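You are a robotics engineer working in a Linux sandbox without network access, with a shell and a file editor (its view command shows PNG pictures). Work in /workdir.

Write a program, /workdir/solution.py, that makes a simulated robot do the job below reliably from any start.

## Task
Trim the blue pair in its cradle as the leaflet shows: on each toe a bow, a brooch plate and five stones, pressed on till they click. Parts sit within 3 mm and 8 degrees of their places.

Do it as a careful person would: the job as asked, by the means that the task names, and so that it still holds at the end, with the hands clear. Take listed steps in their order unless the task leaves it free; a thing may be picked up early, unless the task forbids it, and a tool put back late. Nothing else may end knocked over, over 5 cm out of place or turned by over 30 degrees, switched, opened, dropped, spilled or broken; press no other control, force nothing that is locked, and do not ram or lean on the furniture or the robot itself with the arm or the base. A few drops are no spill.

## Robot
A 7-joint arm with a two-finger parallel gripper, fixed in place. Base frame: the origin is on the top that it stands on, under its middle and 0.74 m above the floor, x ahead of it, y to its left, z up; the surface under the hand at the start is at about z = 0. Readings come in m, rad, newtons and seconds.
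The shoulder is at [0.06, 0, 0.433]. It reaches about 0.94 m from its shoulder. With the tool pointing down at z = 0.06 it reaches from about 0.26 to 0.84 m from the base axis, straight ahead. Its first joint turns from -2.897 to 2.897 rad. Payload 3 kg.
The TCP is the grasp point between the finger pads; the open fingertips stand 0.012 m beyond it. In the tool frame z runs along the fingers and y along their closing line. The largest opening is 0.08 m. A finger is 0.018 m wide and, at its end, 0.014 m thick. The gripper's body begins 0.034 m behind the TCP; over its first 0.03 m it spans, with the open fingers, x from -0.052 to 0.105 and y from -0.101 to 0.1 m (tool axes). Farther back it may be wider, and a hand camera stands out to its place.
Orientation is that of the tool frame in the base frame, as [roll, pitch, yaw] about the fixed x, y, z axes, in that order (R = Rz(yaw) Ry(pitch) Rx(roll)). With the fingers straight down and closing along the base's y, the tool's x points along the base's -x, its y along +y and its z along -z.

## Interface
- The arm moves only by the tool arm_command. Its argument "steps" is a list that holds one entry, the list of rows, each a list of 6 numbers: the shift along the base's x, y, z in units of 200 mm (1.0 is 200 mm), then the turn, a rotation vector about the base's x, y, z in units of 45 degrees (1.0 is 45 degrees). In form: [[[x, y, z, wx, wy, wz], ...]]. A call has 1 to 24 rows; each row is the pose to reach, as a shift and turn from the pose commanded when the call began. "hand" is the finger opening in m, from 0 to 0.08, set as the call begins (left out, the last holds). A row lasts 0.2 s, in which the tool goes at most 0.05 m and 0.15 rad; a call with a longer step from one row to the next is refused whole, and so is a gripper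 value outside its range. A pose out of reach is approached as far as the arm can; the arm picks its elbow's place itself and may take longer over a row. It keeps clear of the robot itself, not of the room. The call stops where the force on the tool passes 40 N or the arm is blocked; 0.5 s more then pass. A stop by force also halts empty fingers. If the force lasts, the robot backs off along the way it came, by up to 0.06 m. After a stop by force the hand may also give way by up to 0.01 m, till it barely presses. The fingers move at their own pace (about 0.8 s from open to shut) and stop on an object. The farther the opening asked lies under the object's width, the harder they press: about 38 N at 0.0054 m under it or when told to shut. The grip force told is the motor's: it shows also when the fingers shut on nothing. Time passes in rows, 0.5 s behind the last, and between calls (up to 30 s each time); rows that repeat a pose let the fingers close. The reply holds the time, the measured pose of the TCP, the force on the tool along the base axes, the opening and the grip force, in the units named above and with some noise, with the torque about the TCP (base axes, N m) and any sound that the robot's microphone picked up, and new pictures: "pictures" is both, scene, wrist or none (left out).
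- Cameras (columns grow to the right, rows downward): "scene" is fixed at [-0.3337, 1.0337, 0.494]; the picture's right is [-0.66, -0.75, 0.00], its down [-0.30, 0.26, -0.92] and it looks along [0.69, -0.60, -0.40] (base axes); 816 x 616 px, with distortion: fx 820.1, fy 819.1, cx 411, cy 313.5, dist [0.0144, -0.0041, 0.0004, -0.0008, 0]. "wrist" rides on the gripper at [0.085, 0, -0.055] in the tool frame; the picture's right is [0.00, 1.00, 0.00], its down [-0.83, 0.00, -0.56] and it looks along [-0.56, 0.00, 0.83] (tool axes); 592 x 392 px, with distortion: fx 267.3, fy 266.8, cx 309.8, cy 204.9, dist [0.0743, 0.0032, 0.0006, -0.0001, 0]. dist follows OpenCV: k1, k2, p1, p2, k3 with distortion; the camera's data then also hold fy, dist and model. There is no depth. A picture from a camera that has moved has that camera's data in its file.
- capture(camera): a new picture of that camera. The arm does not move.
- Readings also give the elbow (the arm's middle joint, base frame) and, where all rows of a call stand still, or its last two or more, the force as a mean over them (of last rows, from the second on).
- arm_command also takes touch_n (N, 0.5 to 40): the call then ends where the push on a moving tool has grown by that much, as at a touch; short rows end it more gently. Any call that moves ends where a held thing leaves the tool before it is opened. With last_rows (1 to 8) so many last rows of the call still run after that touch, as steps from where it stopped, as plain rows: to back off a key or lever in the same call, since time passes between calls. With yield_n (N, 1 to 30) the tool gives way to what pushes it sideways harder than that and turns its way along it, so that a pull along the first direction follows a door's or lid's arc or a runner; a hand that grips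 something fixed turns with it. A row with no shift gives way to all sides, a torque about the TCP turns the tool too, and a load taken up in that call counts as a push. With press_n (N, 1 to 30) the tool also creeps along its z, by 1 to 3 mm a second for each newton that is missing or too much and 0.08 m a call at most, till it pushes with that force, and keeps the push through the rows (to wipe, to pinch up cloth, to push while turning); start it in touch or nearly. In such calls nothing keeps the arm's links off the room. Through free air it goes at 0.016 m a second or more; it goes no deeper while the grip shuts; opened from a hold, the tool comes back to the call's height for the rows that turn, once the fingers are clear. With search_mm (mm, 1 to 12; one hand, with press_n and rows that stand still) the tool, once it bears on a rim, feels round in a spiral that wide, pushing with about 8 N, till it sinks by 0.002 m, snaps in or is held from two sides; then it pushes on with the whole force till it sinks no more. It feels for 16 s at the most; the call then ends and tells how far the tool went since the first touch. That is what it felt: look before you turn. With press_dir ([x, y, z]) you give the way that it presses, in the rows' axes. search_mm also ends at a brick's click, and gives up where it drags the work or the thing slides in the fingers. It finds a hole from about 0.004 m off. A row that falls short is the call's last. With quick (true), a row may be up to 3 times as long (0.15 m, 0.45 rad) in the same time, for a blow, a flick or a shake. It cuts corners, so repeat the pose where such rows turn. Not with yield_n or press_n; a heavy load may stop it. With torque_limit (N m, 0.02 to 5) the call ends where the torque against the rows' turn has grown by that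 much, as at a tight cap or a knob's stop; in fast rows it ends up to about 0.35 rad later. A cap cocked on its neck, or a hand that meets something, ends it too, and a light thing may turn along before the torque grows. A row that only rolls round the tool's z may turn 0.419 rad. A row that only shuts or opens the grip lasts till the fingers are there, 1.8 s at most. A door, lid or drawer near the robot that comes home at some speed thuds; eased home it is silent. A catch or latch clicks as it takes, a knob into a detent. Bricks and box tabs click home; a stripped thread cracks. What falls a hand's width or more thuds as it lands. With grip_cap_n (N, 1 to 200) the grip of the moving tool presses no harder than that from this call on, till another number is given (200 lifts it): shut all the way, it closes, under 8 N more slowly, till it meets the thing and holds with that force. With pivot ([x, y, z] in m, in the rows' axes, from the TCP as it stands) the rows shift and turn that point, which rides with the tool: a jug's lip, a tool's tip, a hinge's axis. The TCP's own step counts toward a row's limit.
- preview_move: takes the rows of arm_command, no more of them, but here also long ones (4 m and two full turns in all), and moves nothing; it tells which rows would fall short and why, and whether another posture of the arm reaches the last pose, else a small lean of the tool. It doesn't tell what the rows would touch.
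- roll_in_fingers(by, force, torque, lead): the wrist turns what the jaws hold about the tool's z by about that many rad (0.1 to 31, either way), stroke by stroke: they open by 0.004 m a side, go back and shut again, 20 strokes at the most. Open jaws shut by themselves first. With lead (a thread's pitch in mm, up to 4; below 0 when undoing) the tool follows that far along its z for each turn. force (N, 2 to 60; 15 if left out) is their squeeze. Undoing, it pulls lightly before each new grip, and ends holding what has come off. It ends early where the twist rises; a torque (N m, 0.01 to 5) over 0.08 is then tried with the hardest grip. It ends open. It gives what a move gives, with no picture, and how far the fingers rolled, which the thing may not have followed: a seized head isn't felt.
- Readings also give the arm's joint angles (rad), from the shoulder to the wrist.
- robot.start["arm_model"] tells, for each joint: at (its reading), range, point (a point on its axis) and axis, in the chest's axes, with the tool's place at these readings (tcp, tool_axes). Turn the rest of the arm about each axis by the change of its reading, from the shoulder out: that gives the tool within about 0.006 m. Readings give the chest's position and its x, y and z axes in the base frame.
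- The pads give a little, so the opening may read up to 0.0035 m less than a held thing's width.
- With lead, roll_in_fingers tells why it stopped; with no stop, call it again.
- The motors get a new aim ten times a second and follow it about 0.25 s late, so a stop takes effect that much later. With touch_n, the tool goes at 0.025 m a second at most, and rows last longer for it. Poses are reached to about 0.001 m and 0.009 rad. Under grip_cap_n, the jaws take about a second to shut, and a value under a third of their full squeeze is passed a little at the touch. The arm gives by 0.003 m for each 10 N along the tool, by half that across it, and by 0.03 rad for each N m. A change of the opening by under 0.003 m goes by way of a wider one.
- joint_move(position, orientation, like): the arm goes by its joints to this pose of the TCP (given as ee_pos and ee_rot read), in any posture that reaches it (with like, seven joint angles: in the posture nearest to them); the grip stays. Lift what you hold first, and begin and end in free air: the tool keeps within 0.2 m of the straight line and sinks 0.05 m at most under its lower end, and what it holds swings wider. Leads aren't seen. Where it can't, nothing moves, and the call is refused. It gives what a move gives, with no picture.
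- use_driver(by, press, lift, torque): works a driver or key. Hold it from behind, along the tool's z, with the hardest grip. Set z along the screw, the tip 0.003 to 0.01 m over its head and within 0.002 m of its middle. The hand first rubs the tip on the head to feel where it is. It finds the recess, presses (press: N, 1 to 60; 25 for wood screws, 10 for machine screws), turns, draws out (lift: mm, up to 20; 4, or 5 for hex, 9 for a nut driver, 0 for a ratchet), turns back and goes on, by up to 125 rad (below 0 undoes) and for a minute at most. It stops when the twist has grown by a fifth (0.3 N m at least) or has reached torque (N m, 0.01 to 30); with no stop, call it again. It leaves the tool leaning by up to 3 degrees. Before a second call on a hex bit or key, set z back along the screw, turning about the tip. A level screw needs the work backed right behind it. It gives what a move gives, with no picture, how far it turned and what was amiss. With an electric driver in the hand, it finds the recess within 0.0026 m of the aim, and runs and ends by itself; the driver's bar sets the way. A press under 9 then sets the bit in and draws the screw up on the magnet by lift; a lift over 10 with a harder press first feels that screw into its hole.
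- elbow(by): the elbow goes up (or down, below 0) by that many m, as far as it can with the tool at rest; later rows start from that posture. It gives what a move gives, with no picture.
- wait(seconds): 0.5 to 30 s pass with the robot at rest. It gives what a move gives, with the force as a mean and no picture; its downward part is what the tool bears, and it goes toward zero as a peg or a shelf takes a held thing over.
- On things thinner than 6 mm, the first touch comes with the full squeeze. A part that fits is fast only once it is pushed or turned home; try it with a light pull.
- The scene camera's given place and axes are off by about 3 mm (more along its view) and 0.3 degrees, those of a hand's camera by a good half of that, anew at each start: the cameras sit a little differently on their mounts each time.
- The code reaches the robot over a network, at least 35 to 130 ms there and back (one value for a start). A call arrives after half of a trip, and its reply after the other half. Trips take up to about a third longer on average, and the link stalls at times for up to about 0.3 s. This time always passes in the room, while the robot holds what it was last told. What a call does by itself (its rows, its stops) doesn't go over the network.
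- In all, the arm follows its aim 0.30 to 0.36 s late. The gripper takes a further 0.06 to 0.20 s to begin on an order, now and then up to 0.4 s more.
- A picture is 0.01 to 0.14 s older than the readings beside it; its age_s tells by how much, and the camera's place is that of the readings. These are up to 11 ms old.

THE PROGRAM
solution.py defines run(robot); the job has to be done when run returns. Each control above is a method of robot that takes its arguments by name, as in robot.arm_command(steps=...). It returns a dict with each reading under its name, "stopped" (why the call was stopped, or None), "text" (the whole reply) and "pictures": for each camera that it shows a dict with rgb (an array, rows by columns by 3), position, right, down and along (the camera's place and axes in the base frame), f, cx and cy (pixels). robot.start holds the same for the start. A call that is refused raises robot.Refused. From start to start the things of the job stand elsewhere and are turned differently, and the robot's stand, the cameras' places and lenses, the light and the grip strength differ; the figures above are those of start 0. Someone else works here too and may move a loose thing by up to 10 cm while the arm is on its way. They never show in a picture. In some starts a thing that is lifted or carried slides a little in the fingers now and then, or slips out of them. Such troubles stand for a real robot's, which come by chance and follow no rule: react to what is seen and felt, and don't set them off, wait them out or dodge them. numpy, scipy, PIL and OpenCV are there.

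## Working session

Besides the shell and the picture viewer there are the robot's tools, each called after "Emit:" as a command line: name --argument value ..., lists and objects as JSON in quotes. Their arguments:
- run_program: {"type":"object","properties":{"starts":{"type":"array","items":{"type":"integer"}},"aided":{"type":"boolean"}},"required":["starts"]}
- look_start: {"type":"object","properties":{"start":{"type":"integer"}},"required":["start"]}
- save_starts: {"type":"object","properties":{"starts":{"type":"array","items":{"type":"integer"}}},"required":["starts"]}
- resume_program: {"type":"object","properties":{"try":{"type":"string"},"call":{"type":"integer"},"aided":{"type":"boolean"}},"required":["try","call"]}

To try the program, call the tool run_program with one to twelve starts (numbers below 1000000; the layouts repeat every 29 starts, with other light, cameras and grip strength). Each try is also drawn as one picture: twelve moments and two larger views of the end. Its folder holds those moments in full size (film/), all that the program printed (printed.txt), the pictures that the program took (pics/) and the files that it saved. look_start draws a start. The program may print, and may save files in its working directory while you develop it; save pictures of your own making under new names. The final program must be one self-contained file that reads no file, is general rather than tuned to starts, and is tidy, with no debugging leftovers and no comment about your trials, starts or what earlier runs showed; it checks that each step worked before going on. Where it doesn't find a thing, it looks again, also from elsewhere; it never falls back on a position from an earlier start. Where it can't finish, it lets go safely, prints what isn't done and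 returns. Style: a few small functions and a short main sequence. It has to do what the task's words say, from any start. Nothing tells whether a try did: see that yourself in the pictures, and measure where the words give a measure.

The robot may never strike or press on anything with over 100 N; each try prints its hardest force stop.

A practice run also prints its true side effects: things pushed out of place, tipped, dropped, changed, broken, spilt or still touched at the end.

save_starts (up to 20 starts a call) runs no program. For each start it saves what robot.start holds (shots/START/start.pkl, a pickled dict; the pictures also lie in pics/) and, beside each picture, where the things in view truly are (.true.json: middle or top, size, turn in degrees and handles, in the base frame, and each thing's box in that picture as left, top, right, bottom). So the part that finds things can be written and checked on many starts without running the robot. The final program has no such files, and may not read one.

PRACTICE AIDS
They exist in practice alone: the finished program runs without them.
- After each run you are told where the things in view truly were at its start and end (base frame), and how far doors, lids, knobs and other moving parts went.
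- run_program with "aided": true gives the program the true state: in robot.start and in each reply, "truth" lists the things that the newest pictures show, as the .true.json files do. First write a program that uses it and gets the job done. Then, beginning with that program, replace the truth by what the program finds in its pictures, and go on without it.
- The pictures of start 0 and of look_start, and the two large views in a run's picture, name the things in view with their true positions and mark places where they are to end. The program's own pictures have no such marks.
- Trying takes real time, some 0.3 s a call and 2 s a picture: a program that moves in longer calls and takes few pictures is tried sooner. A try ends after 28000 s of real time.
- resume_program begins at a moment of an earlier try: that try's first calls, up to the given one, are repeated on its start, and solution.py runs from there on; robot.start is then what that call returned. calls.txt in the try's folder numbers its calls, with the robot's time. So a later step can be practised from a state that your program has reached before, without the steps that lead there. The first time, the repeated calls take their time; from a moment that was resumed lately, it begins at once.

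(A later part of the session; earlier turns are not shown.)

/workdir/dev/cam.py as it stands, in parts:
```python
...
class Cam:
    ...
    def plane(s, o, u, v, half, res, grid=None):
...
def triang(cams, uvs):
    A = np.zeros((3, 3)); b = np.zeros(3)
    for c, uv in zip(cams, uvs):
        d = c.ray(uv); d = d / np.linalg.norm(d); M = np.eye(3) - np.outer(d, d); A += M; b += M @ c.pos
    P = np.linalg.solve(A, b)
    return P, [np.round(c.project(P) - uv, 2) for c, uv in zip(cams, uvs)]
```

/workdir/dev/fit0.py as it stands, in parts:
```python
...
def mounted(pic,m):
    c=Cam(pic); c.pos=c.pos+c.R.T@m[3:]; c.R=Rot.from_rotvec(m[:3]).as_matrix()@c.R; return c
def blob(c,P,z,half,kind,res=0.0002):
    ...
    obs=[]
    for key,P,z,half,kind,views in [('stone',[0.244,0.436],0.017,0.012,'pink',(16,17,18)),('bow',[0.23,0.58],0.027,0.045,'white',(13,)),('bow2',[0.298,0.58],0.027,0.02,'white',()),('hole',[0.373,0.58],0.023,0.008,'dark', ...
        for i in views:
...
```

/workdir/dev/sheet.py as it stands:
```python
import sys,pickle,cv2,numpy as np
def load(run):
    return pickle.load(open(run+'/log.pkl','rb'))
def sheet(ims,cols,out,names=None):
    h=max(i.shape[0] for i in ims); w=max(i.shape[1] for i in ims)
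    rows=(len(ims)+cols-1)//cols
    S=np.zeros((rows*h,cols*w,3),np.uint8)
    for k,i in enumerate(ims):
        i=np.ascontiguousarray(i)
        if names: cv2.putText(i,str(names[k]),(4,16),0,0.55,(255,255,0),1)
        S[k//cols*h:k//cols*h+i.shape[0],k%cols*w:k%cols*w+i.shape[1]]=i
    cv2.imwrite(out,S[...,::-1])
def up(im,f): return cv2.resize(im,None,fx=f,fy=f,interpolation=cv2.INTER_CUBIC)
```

View /workdir/v/a.png

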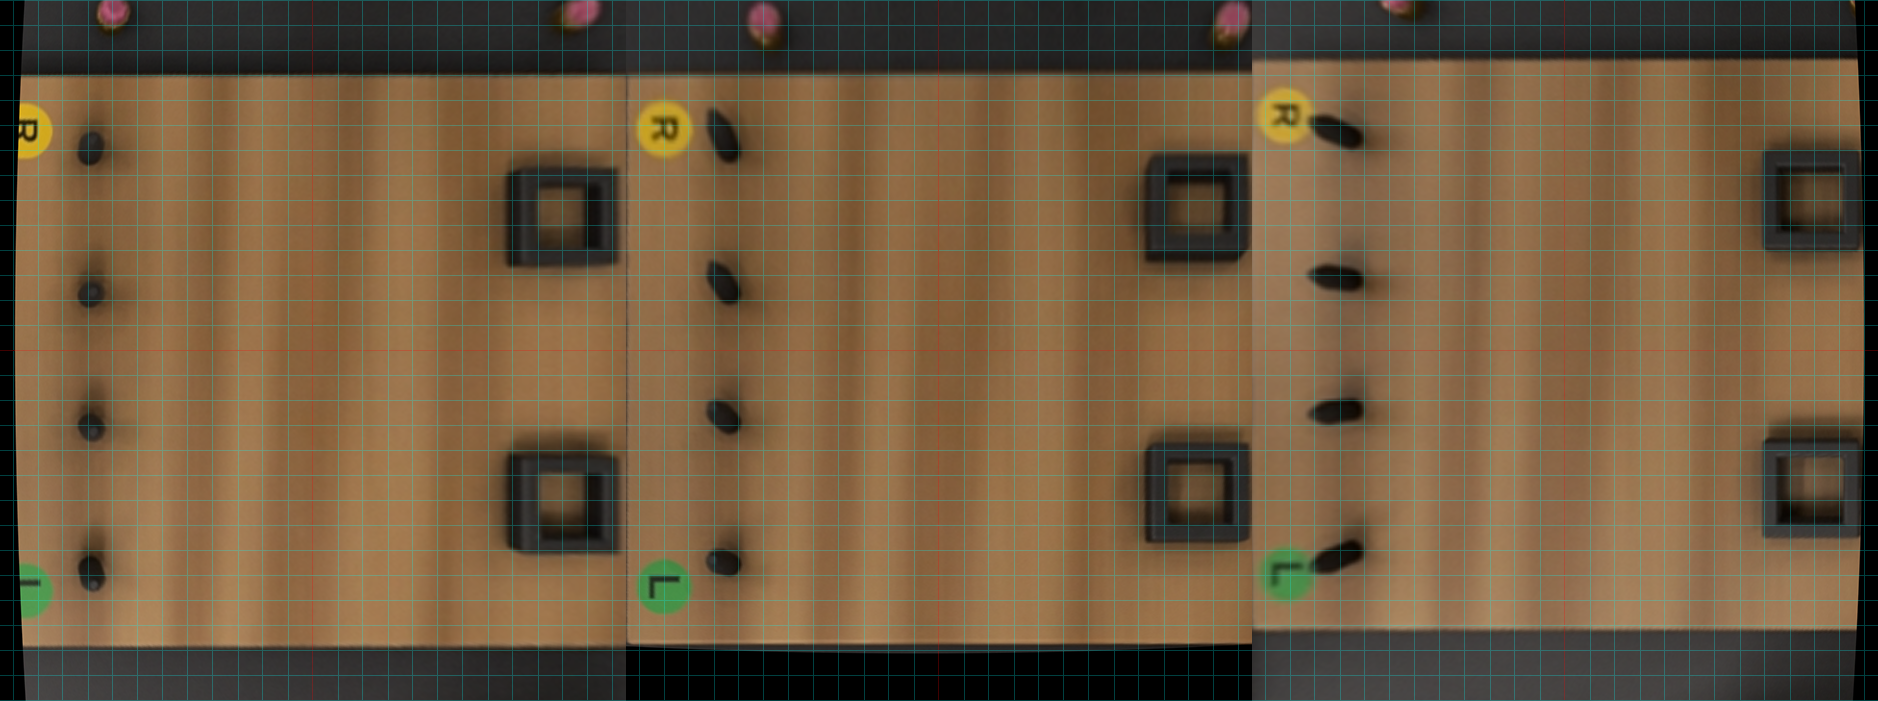

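```bash
cd /workdir; sed -i 's/\[0.278,0.122\]/[0.262,0.126]/; s/\[0.278,0.318\]/[0.262,0.311]/; s/(1,2,3,4,8)/(1,2,4,8)/' dev/fit0.py; python3 dev/fit0.py | tail -7; cat > dev/m1.py <<'EOF'
from fit0 import *
m=np.load('dev/m004.npy')
def mk(p):
    c=mounted(p,m); c.pos=c.pos-[0.0003,-0.00105,0]; return c
C=[mk(p) for p in pics]
L3=load('runs/003_start7'); C3=[mk(l[1]['pictures']['wrist']) for l in L3]
if __name__=='__main__':
    ims=[C[5].plane([0.37,0.0,0.06],[1,0,0],[0,0,-1],(0.135,0.065),0.0003,0.01),C[6].plane([0.37,-0.0,0.05],[1,0,0],[0,-1,0],(0.135,0.065),0.0003,0.01)]
    ims+=[C[3].plane([0.37,0.0,z],[1,0,0],[0,-1,0],(0.135,0.065),0.0003,0.01) for z in (0.02,0.06)]
    ims+=[C[4].plane([0.37,-0.115,z],[1,0,0],[0,-1,0],(0.135,0.065),0.0003,0.01) for z in (0.02,0.06)]
    sheet(ims,2,'v/a.png')
EOF
PYTHONPATH=dev python3 dev/m1.py
```

```text
R 2 [263.13 314.02  27.  ] [22.2 22. ]
R 4 [264.72 306.74  27.  ] [20.4 20.6]
[ 2.07 -2.08 -3.73  2.48  0.93  0.82] [[244.19 434.95  16.99]
 [373.11 579.04  23.7 ]
 [261.61 127.27  27.  ]
 [261.73 310.99  26.99]] [-0.06 -0.07  0.16  0.31  0.22 -0.24 -0.41 -0.09  0.11  0.28 -0.08 -0.18 -0.01 -0.03 -0.02 -0.09  0.02  0.13  0.03 -0.03  0.09  0.01  0.02 -0.06 -0.08  0.08  0.14 -0.14 -0.25  0.25  0.09  0.08  0.01
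 -0.01]Traceback (most recent call last):
  File "/workdir/dev/m1.py", line 1, in <module>
    from fit0 import *
  File "/workdir/dev/fit0.py", line 2, in <module>
    from sheet import *; from cam import *
    ^^^^^^^^^^^^^^^^^^^
  File "/workdir/dev/sheet.py", line 1, in <module>
    import sys,pickle,cv2,numpy as np
ModuleNotFoundError: No module named 'cv2'
```

View /workdir/v/a.png

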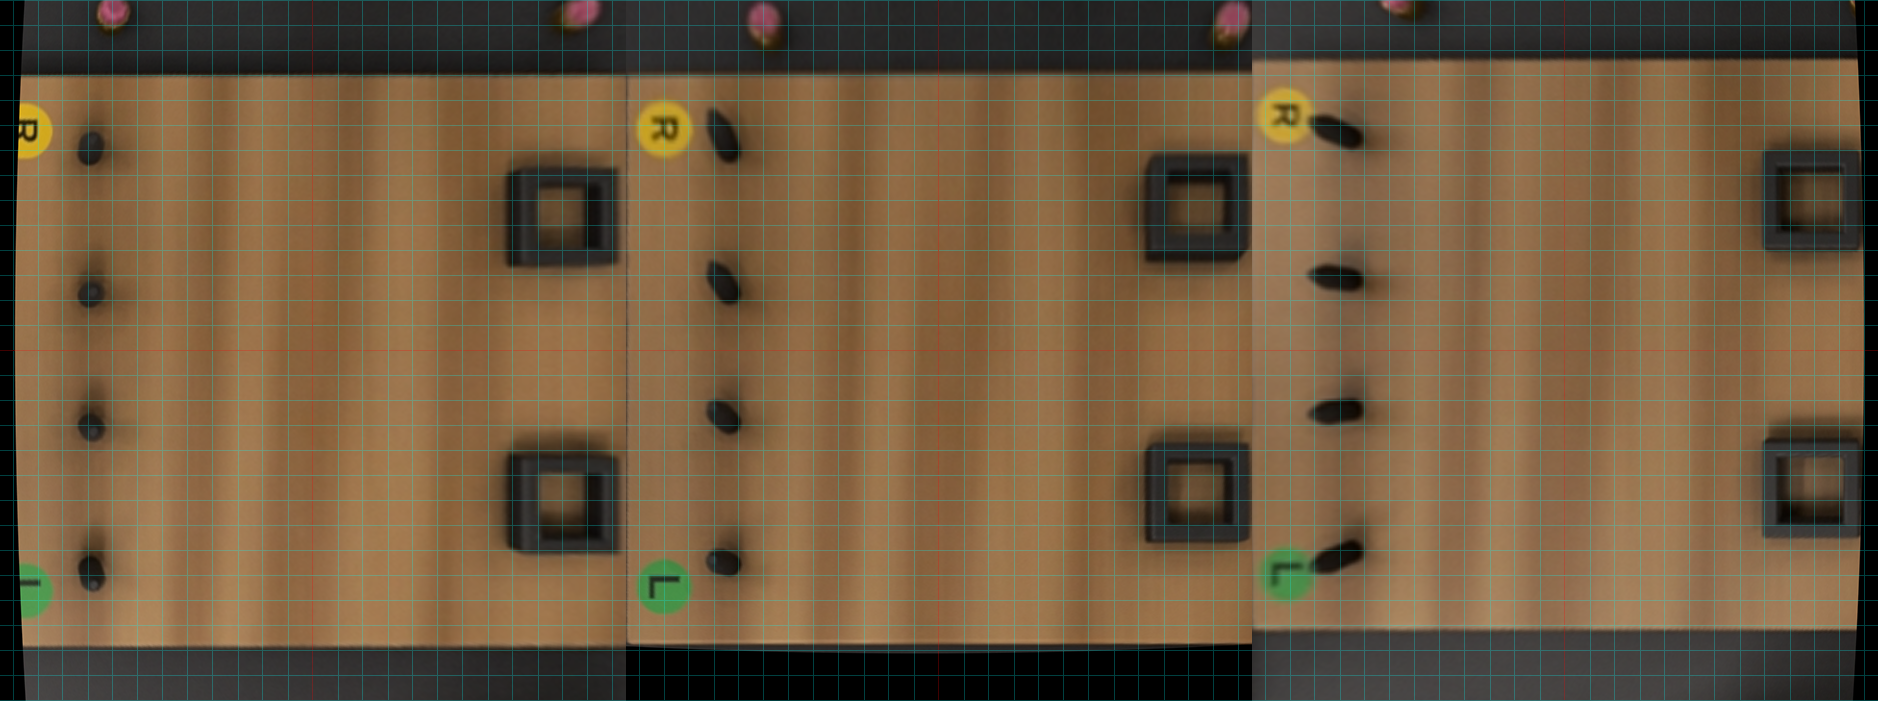

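```bash
cd /workdir; python3 dev/m1.py
```

```text
(no output)
```

View /workdir/v/a.png

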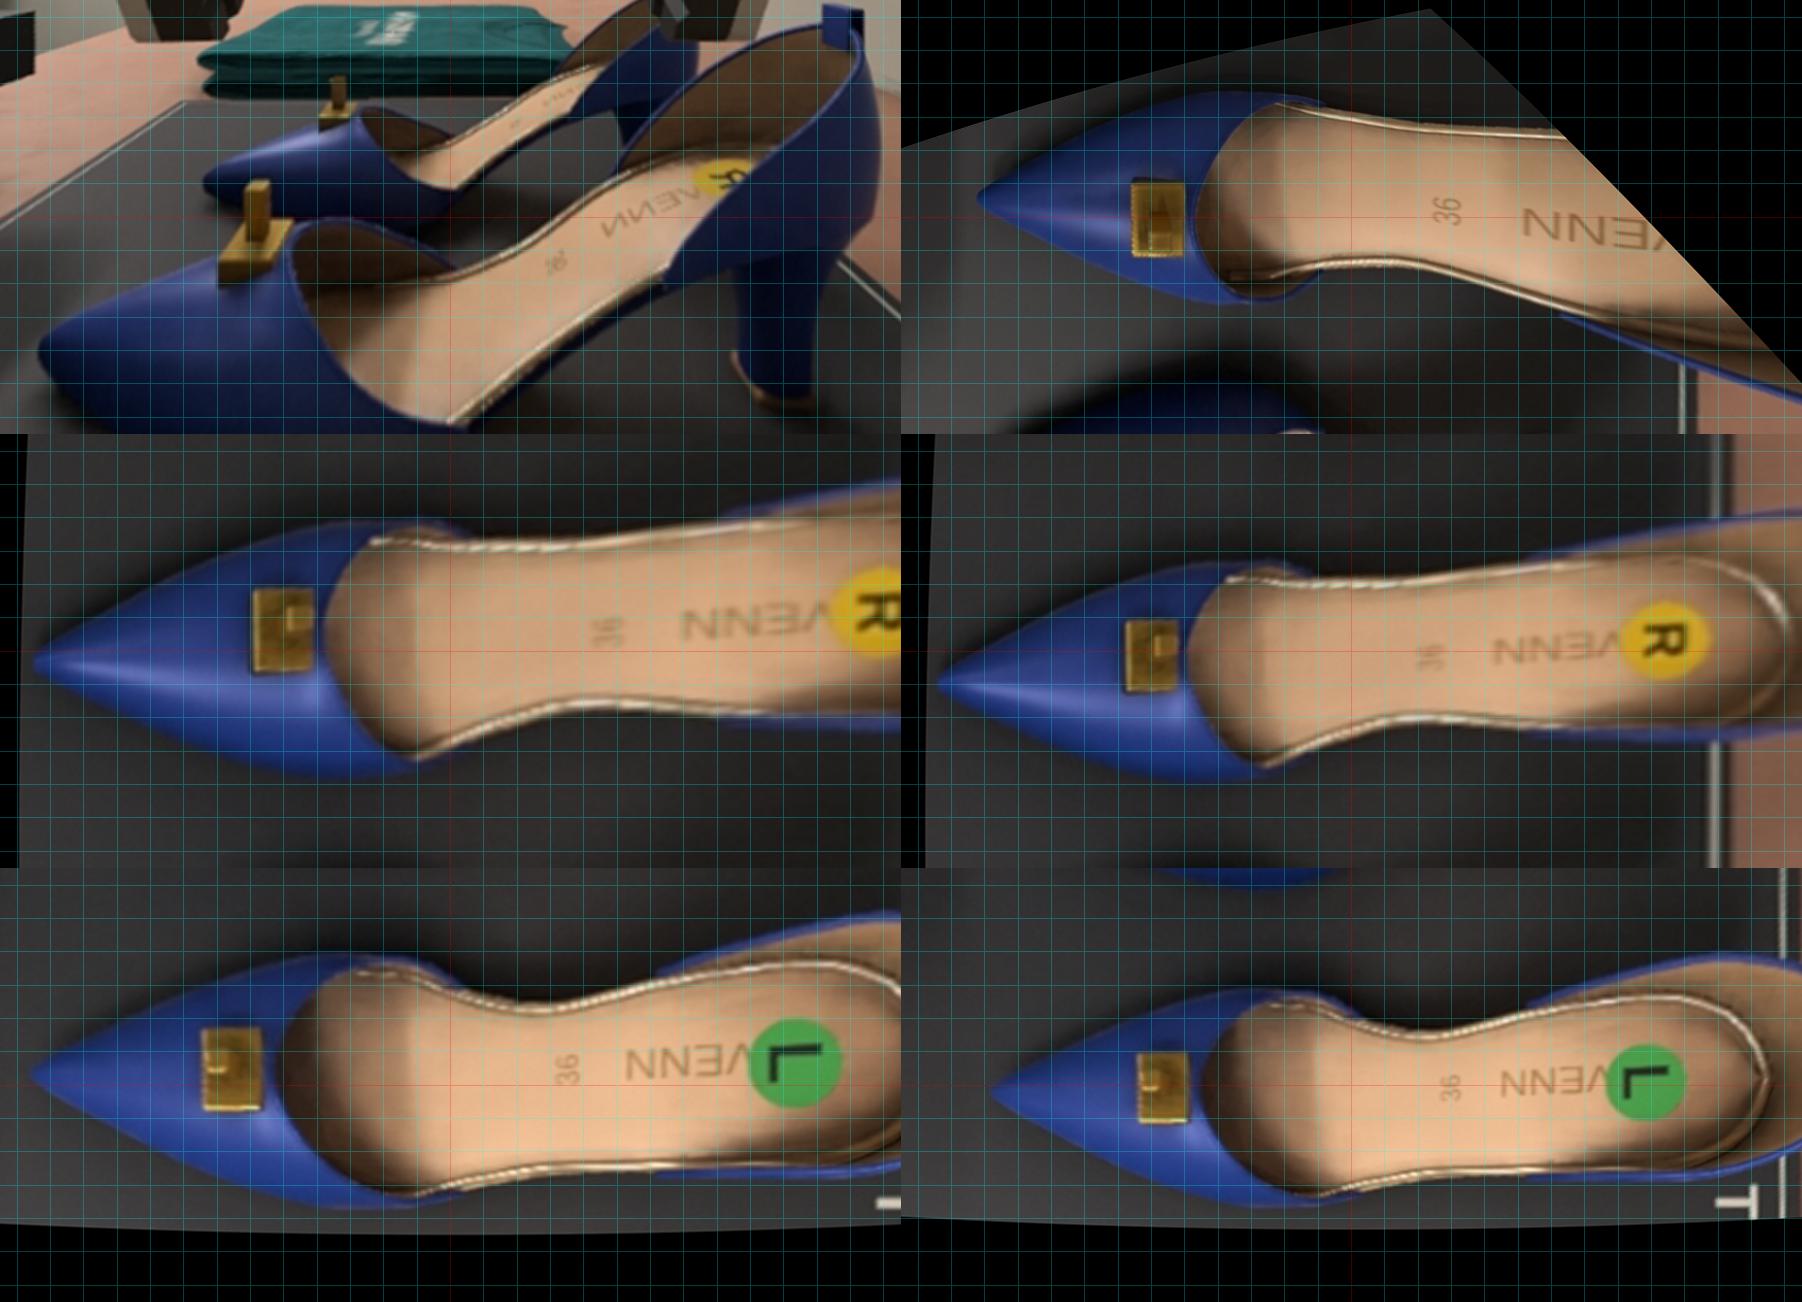

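```bash
cd /workdir; cat > dev/m2.py <<'EOF'
from m1 import *
# zoomed crops for picking landmarks by eye + plane sweeps
ims=[C[i].plane([0.312,0.0,0.053],[1,0,0],[0,-1,0],(0.02,0.02),0.0001,0.005) for i in (6,7,8)]
ims+=[C[5].plane([0.312,0.0,0.06],[1,0,0],[0,0,-1],(0.02,0.02),0.0001,0.005)]
ims+=[C3[i].plane([0.312,0.0,0.068],[1,0,0],[0,-1,0],(0.02,0.02),0.0001,0.005) for i in (3,4)]
ims+=[C[i].plane([0.312,0.0,0.068],[1,0,0],[0,-1,0],(0.02,0.02),0.0001,0.005) for i in (7,8)]
ims+=[C[13].plane([0.23,0.58+d,0.027],[1,0,0],[0,-1,0],(0.02,0.02),0.0001,0.005) for d in (0,0.02)]
ims+=[C[16].plane([0.244,0.436,0.017],[1,0,0],[0,-1,0],(0.01,0.01),0.00005,0.005),C3[10].plane([0.244,0.436,0.017],[0.707,-0.707,0],[0,0,-1],(0.01,0.01),0.00005,0.005)]
sheet(ims,4,'v/a.png')
for key,P,z,half,kind,views in [('R',[0.454,0.0],0.072,0.02,'yellow',(C[3],C[4],C[0],C[7],C3[2])),('L',[0.454,-0.115],0.072,0.02,'green',(C[3],C[4],C3[2]))]:
    uv=[blob(c,P,z,half,kind)[0] for c in views]; Q,r=triang(views,uv); print(key,Q*1000,r)
EOF
python3 dev/m2.py
```

```text
R [454.17   0.83  71.35] [array([ 0.06, -0.05]), array([ 0.06, -0.11]), array([-0.24,  0.28]), array([ 0.24, -0.3 ]), array([-0.  ,  0.04])]
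L [ 453.81 -116.05   71.66] [array([0.13, 0.05]), array([ 0.14, -0.15]), array([-0.02,  0.06])]
```

View /workdir/v/a.png

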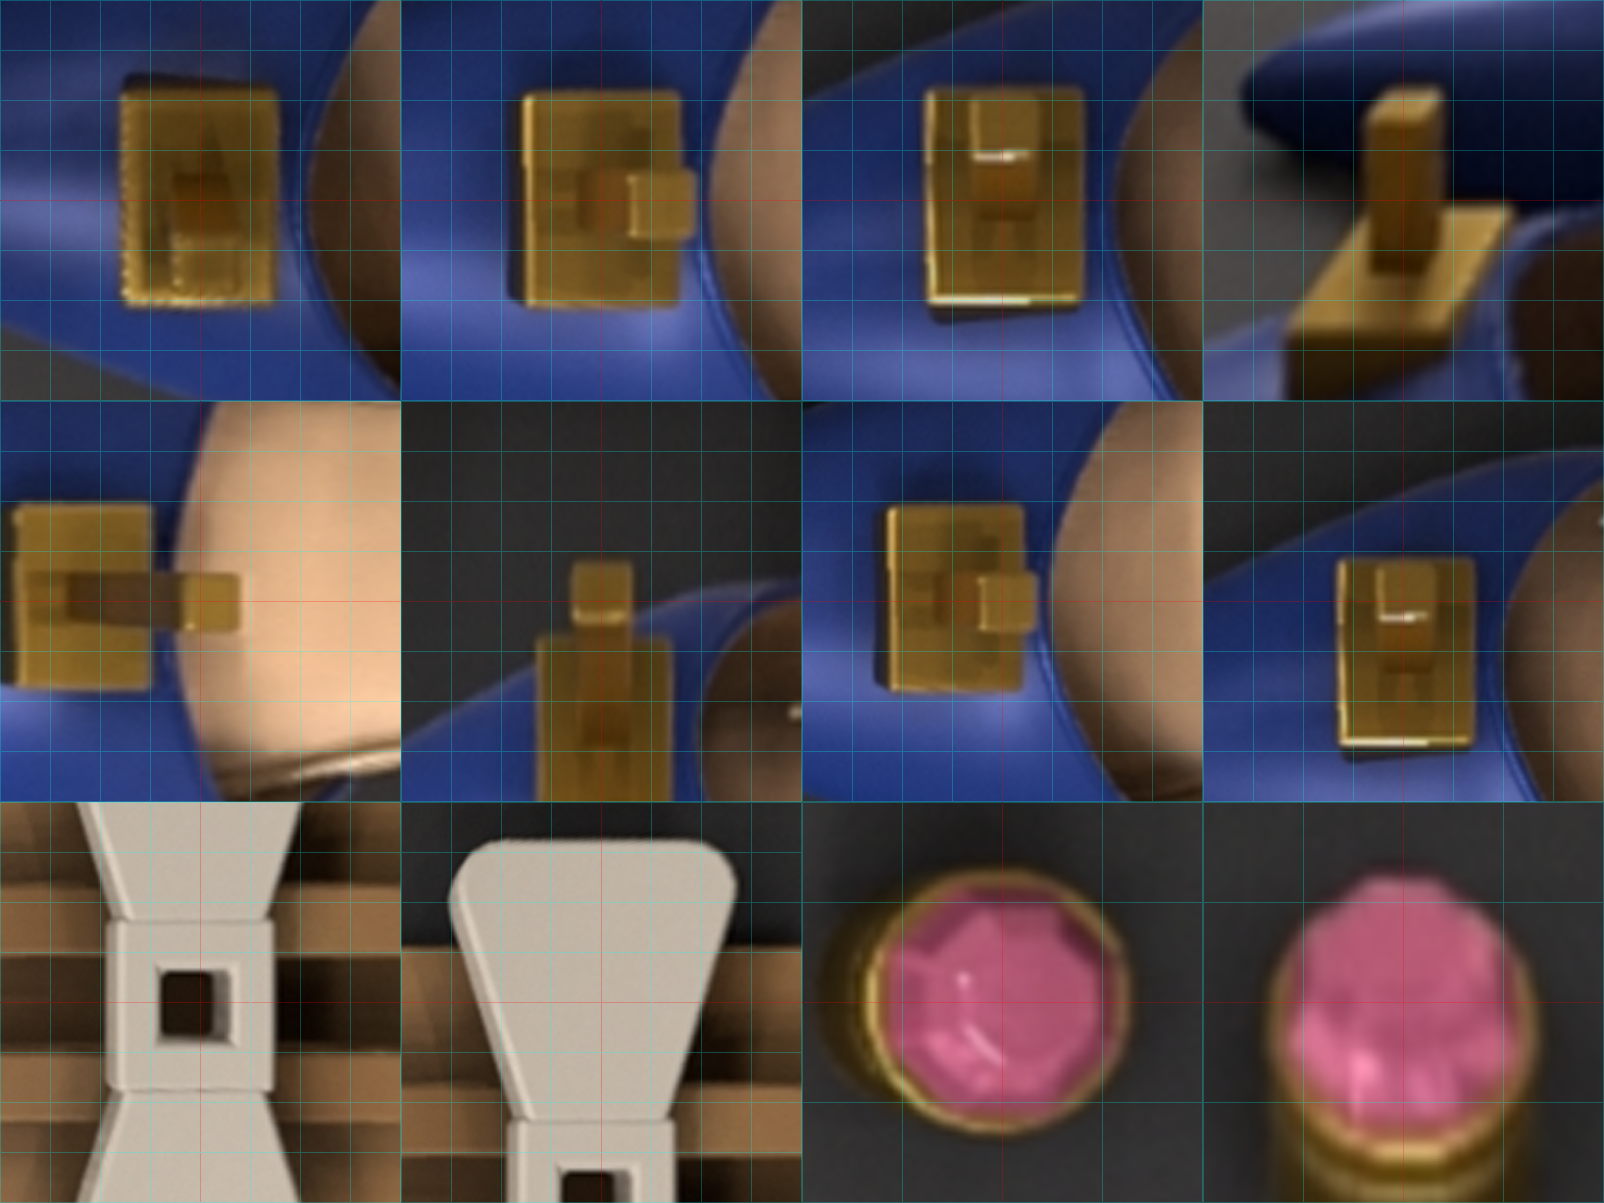

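```bash
cd /workdir; ls -la --time-style=full-iso runs/004_start7 | cut -c30-; ls -la --time-style=full-iso runs/004_start7/pics | cut -c30- | sed -n '4p;9p;11p;13p;$p'; cat > dev/m3.py <<'EOF'
from m1 import *
ims=[C[1].plane([0.475,0.1625,z],[1,0,0],[0,-1,0],(0.03,0.03),0.00015,0.005) for z in (0.027,0.035)]
ims+=[C[2].plane([0.475,0.1625,z],[1,0,0],[0,-1,0],(0.03,0.03),0.00015,0.005) for z in (0.027,0.035)]
ims+=[C[0].plane([0.2865,0.1625,0.027],[1,0,0],[0,-1,0],(0.03,0.04),0.0002,0.005),C[0].plane([0.2865,0.2775,0.027],[1,0,0],[0,-1,0],(0.03,0.04),0.0002,0.005)]
ims+=[C[5].plane([0.467,0.0,0.02],[1,0,0],[0,0,-1],(0.03,0.03),0.00015,0.005),C3[0].plane([0.467,0.0,0.009],[1,0,0],[0,-1,0],(0.03,0.03),0.00015,0.005)]
sheet(ims,4,'v/a.png')
EOF
python3 dev/m3.py
```

```text
4096 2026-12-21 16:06:40.153082046 +0000 .
4096 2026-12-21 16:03:04.641074619 +0000 ..
1637 1970-01-01 00:00:00.000000000 +0000 calls.txt
4096 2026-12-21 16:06:40.141082046 +0000 film
1394 1970-01-01 00:00:00.000000000 +0000 film.png
6257 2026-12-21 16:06:25.981081558 +0000 log.pkl
4096 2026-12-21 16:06:25.932917598 +0000 pics
4125 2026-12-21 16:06:20.502155968 +0000 printed.txt
3267 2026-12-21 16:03:04.655431760 +0000 solution.py
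79 1970-01-01 00:00:00.000000000 +0000 000_scene.json
06 1970-01-01 00:00:00.000000000 +0000 004_wrist.png
72 1970-01-01 00:00:00.000000000 +0000 009_wrist.png
68 1970-01-01 00:00:00.000000000 +0000 014_wrist.png
38 1970-01-01 00:00:00.000000000 +0000 096_wrist.png
```

View /workdir/v/a.png

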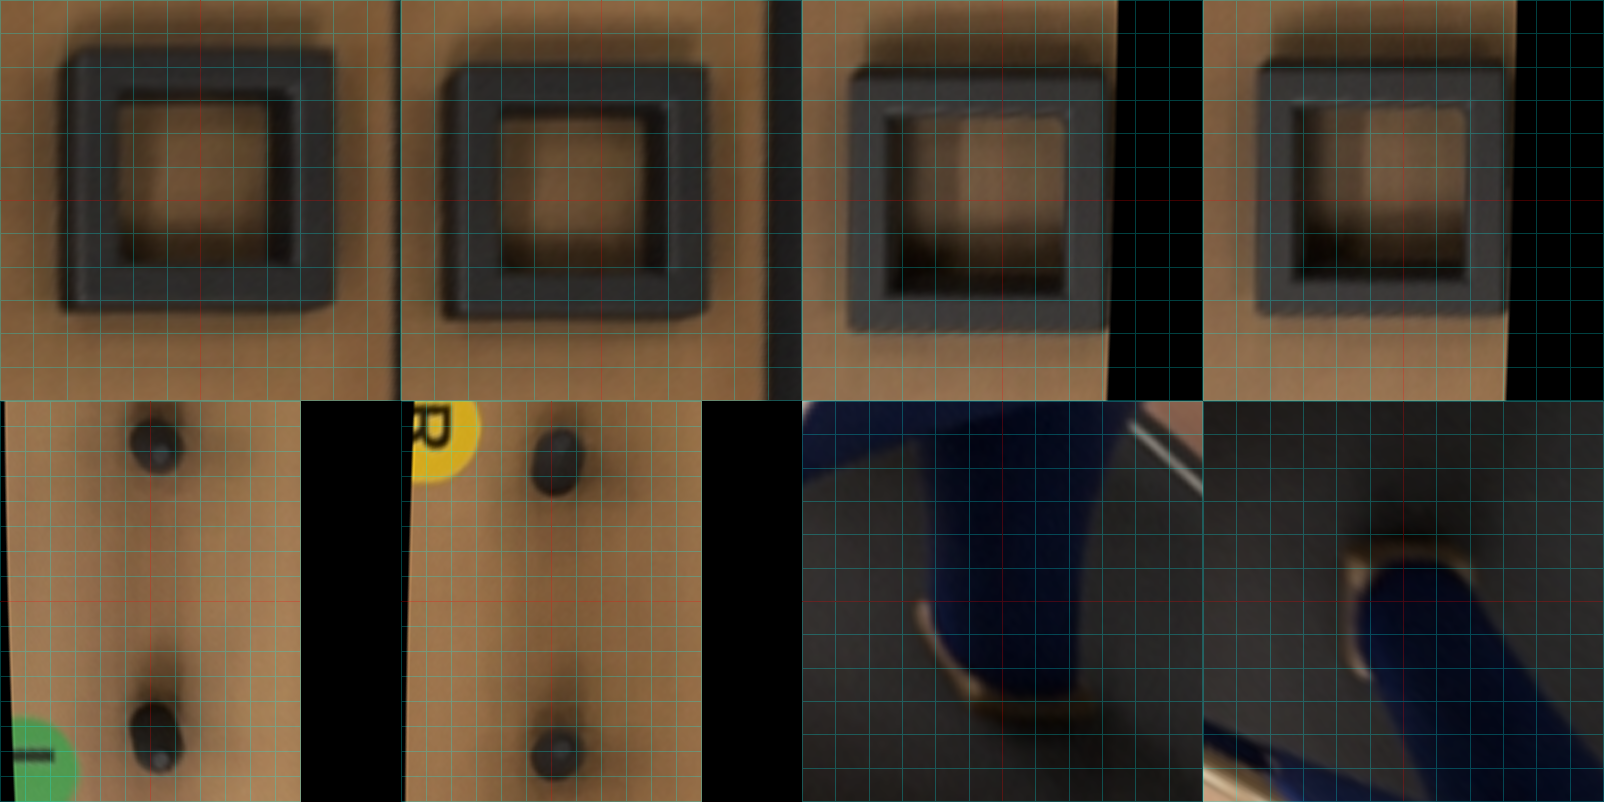

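```bash
cd /workdir; cat > dev/base.py <<'EOF'
import os, pickle, time, numpy as np, cv2
from scipy.spatial.transform import Rotation as Rot
np.set_printoptions(precision=4, suppress=True, linewidth=200)
DOWN = np.diag([-1.0, 1.0, -1.0])
def rz(a): return Rot.from_euler('z', a).as_matrix()
def tool(yaw, lean=0.0):
    return rz(yaw) @ Rot.from_euler('y', lean).as_matrix() @ DOWN
SKIP = ('t','ee_pos','ee_rot','wrist_force','wrist_torque','grip_width','grip_force','joint angles','elbow','chest position','chest axes',"joints allow a turn about the tool's z of")
class Arm:
    def __init__(s, robot):
        s.robot = robot; s.r = robot.start; s.log = []; s.cp = s.p; s.cR = s.R
    @property
    def p(s): return np.array(s.r['ee_pos'])
    @property
    def R(s): return Rot.from_euler('xyz', s.r['ee_rot']).as_matrix()
    def cmd(s, rows, name=None, **kw):
        if name: kw.setdefault('pictures', 'wrist')
        s.r = s.robot.arm_command(steps=[[list(map(float, r)) for r in rows]], **kw)
        s.cp = s.cp + np.array(rows[-1][:3]) * 0.2; s.cR = Rot.from_rotvec(np.array(rows[-1][3:]) * np.pi / 4).as_matrix() @ s.cR
        if s.r['stopped'] or 'press_n' in kw or 'out of reach' in s.r['text']: s.cp = s.p; s.cR = s.R
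        if name: s.log.append((name, s.r))
        return s.r
    def go(s, p, R=None, step=0.045, hold=0, tag=None, **kw):
        R = s.cR if R is None else R
        for _ in range(4):
            d = np.array(p) - s.cp; w = Rot.from_matrix(R @ s.cR.T).as_rotvec()
            n = max(1, int(np.ceil(max(np.linalg.norm(d) / step, np.linalg.norm(w) / 0.14))))
            m = min(n, 24 - hold)
            rows = [np.r_[d / 0.2, w / (np.pi / 4)] * (i + 1) / n for i in range(m)]
            rows += [rows[-1]] * hold
            s.cmd(rows, **kw)
            if m == n or s.r['stopped']: break
        if tag or s.r['stopped']: s.show(tag, p, R)
        return s.r
    def show(s, tag='', p=None, R=None):
        r = s.r
        e = '' if p is None else 'err ' + str(((s.p - p) * 1000).round(1)) + str((Rot.from_matrix(s.R @ R.T).as_rotvec() * 1000).round(0))
        print(tag, 't', r['t'], r['ee_pos'], e, 'F', r['wrist_force'], 'g', r['grip_width'], r['grip_force'], r['stopped'] or '', [l for l in r['text'].split('\n') if l.split(':')[0] not in SKIP])
    def save(s): pickle.dump(s.log, open('log.pkl', 'wb'))
EOF
cat > dev/e3.py <<'EOF'
def run(robot):
    a = Arm(robot); t0 = time.time()
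    R = tool(np.pi * 0)   # camera toward the toe (-x)
    a.go([0.40, 0.0, 0.2], R, tag='above', hand=0.065)
    p = np.array([0.40, 0.0, 0.12])
    a.go(p, R, tag='low')
    for i in range(2): a.go(p, R, tag='hold')
    for d in ([0.0005,0,0],[0.0005,0,0],[0,0.0005,0],[0,0.0005,0],[-0.001,0,0],[0,-0.001,0],[0,0,-0.005]):
        p = p + d; a.go(p, R, tag='small' + str(d))
    a.go([0.40, 0.002, 0.08], R, tag='pre')
    a.go([0.40, 0.002, 0.042], R, tag='down', touch_n=4, name='down', pictures='both')
    a.go(a.cp, R, tag='shut', hand=0.0, grip_cap_n=40, hold=4)
    a.go(a.cp + [0, 0, 0.10], R, tag='lift', hold=3, name='lift', pictures='both')
    a.go([0.4023, 0.2795, 0.10], R, tag='over', hold=2, name='over', pictures='both')
    a.go([0.4023, 0.2795, 0.055], R, tag='set', touch_n=4, name='set', pictures='both')
    a.go(a.cp, R, tag='open', hand=0.065, hold=2)
    a.go(a.cp + [0, 0, 0.08], R, tag='up')
    a.go([0.36, 0.2775, 0.2], R, tag='look', name='look', pictures='both')
    print('real', time.time() - t0)
    a.save()
EOF
cat dev/base.py dev/e3.py > solution.py
```

```text
(no output)
```

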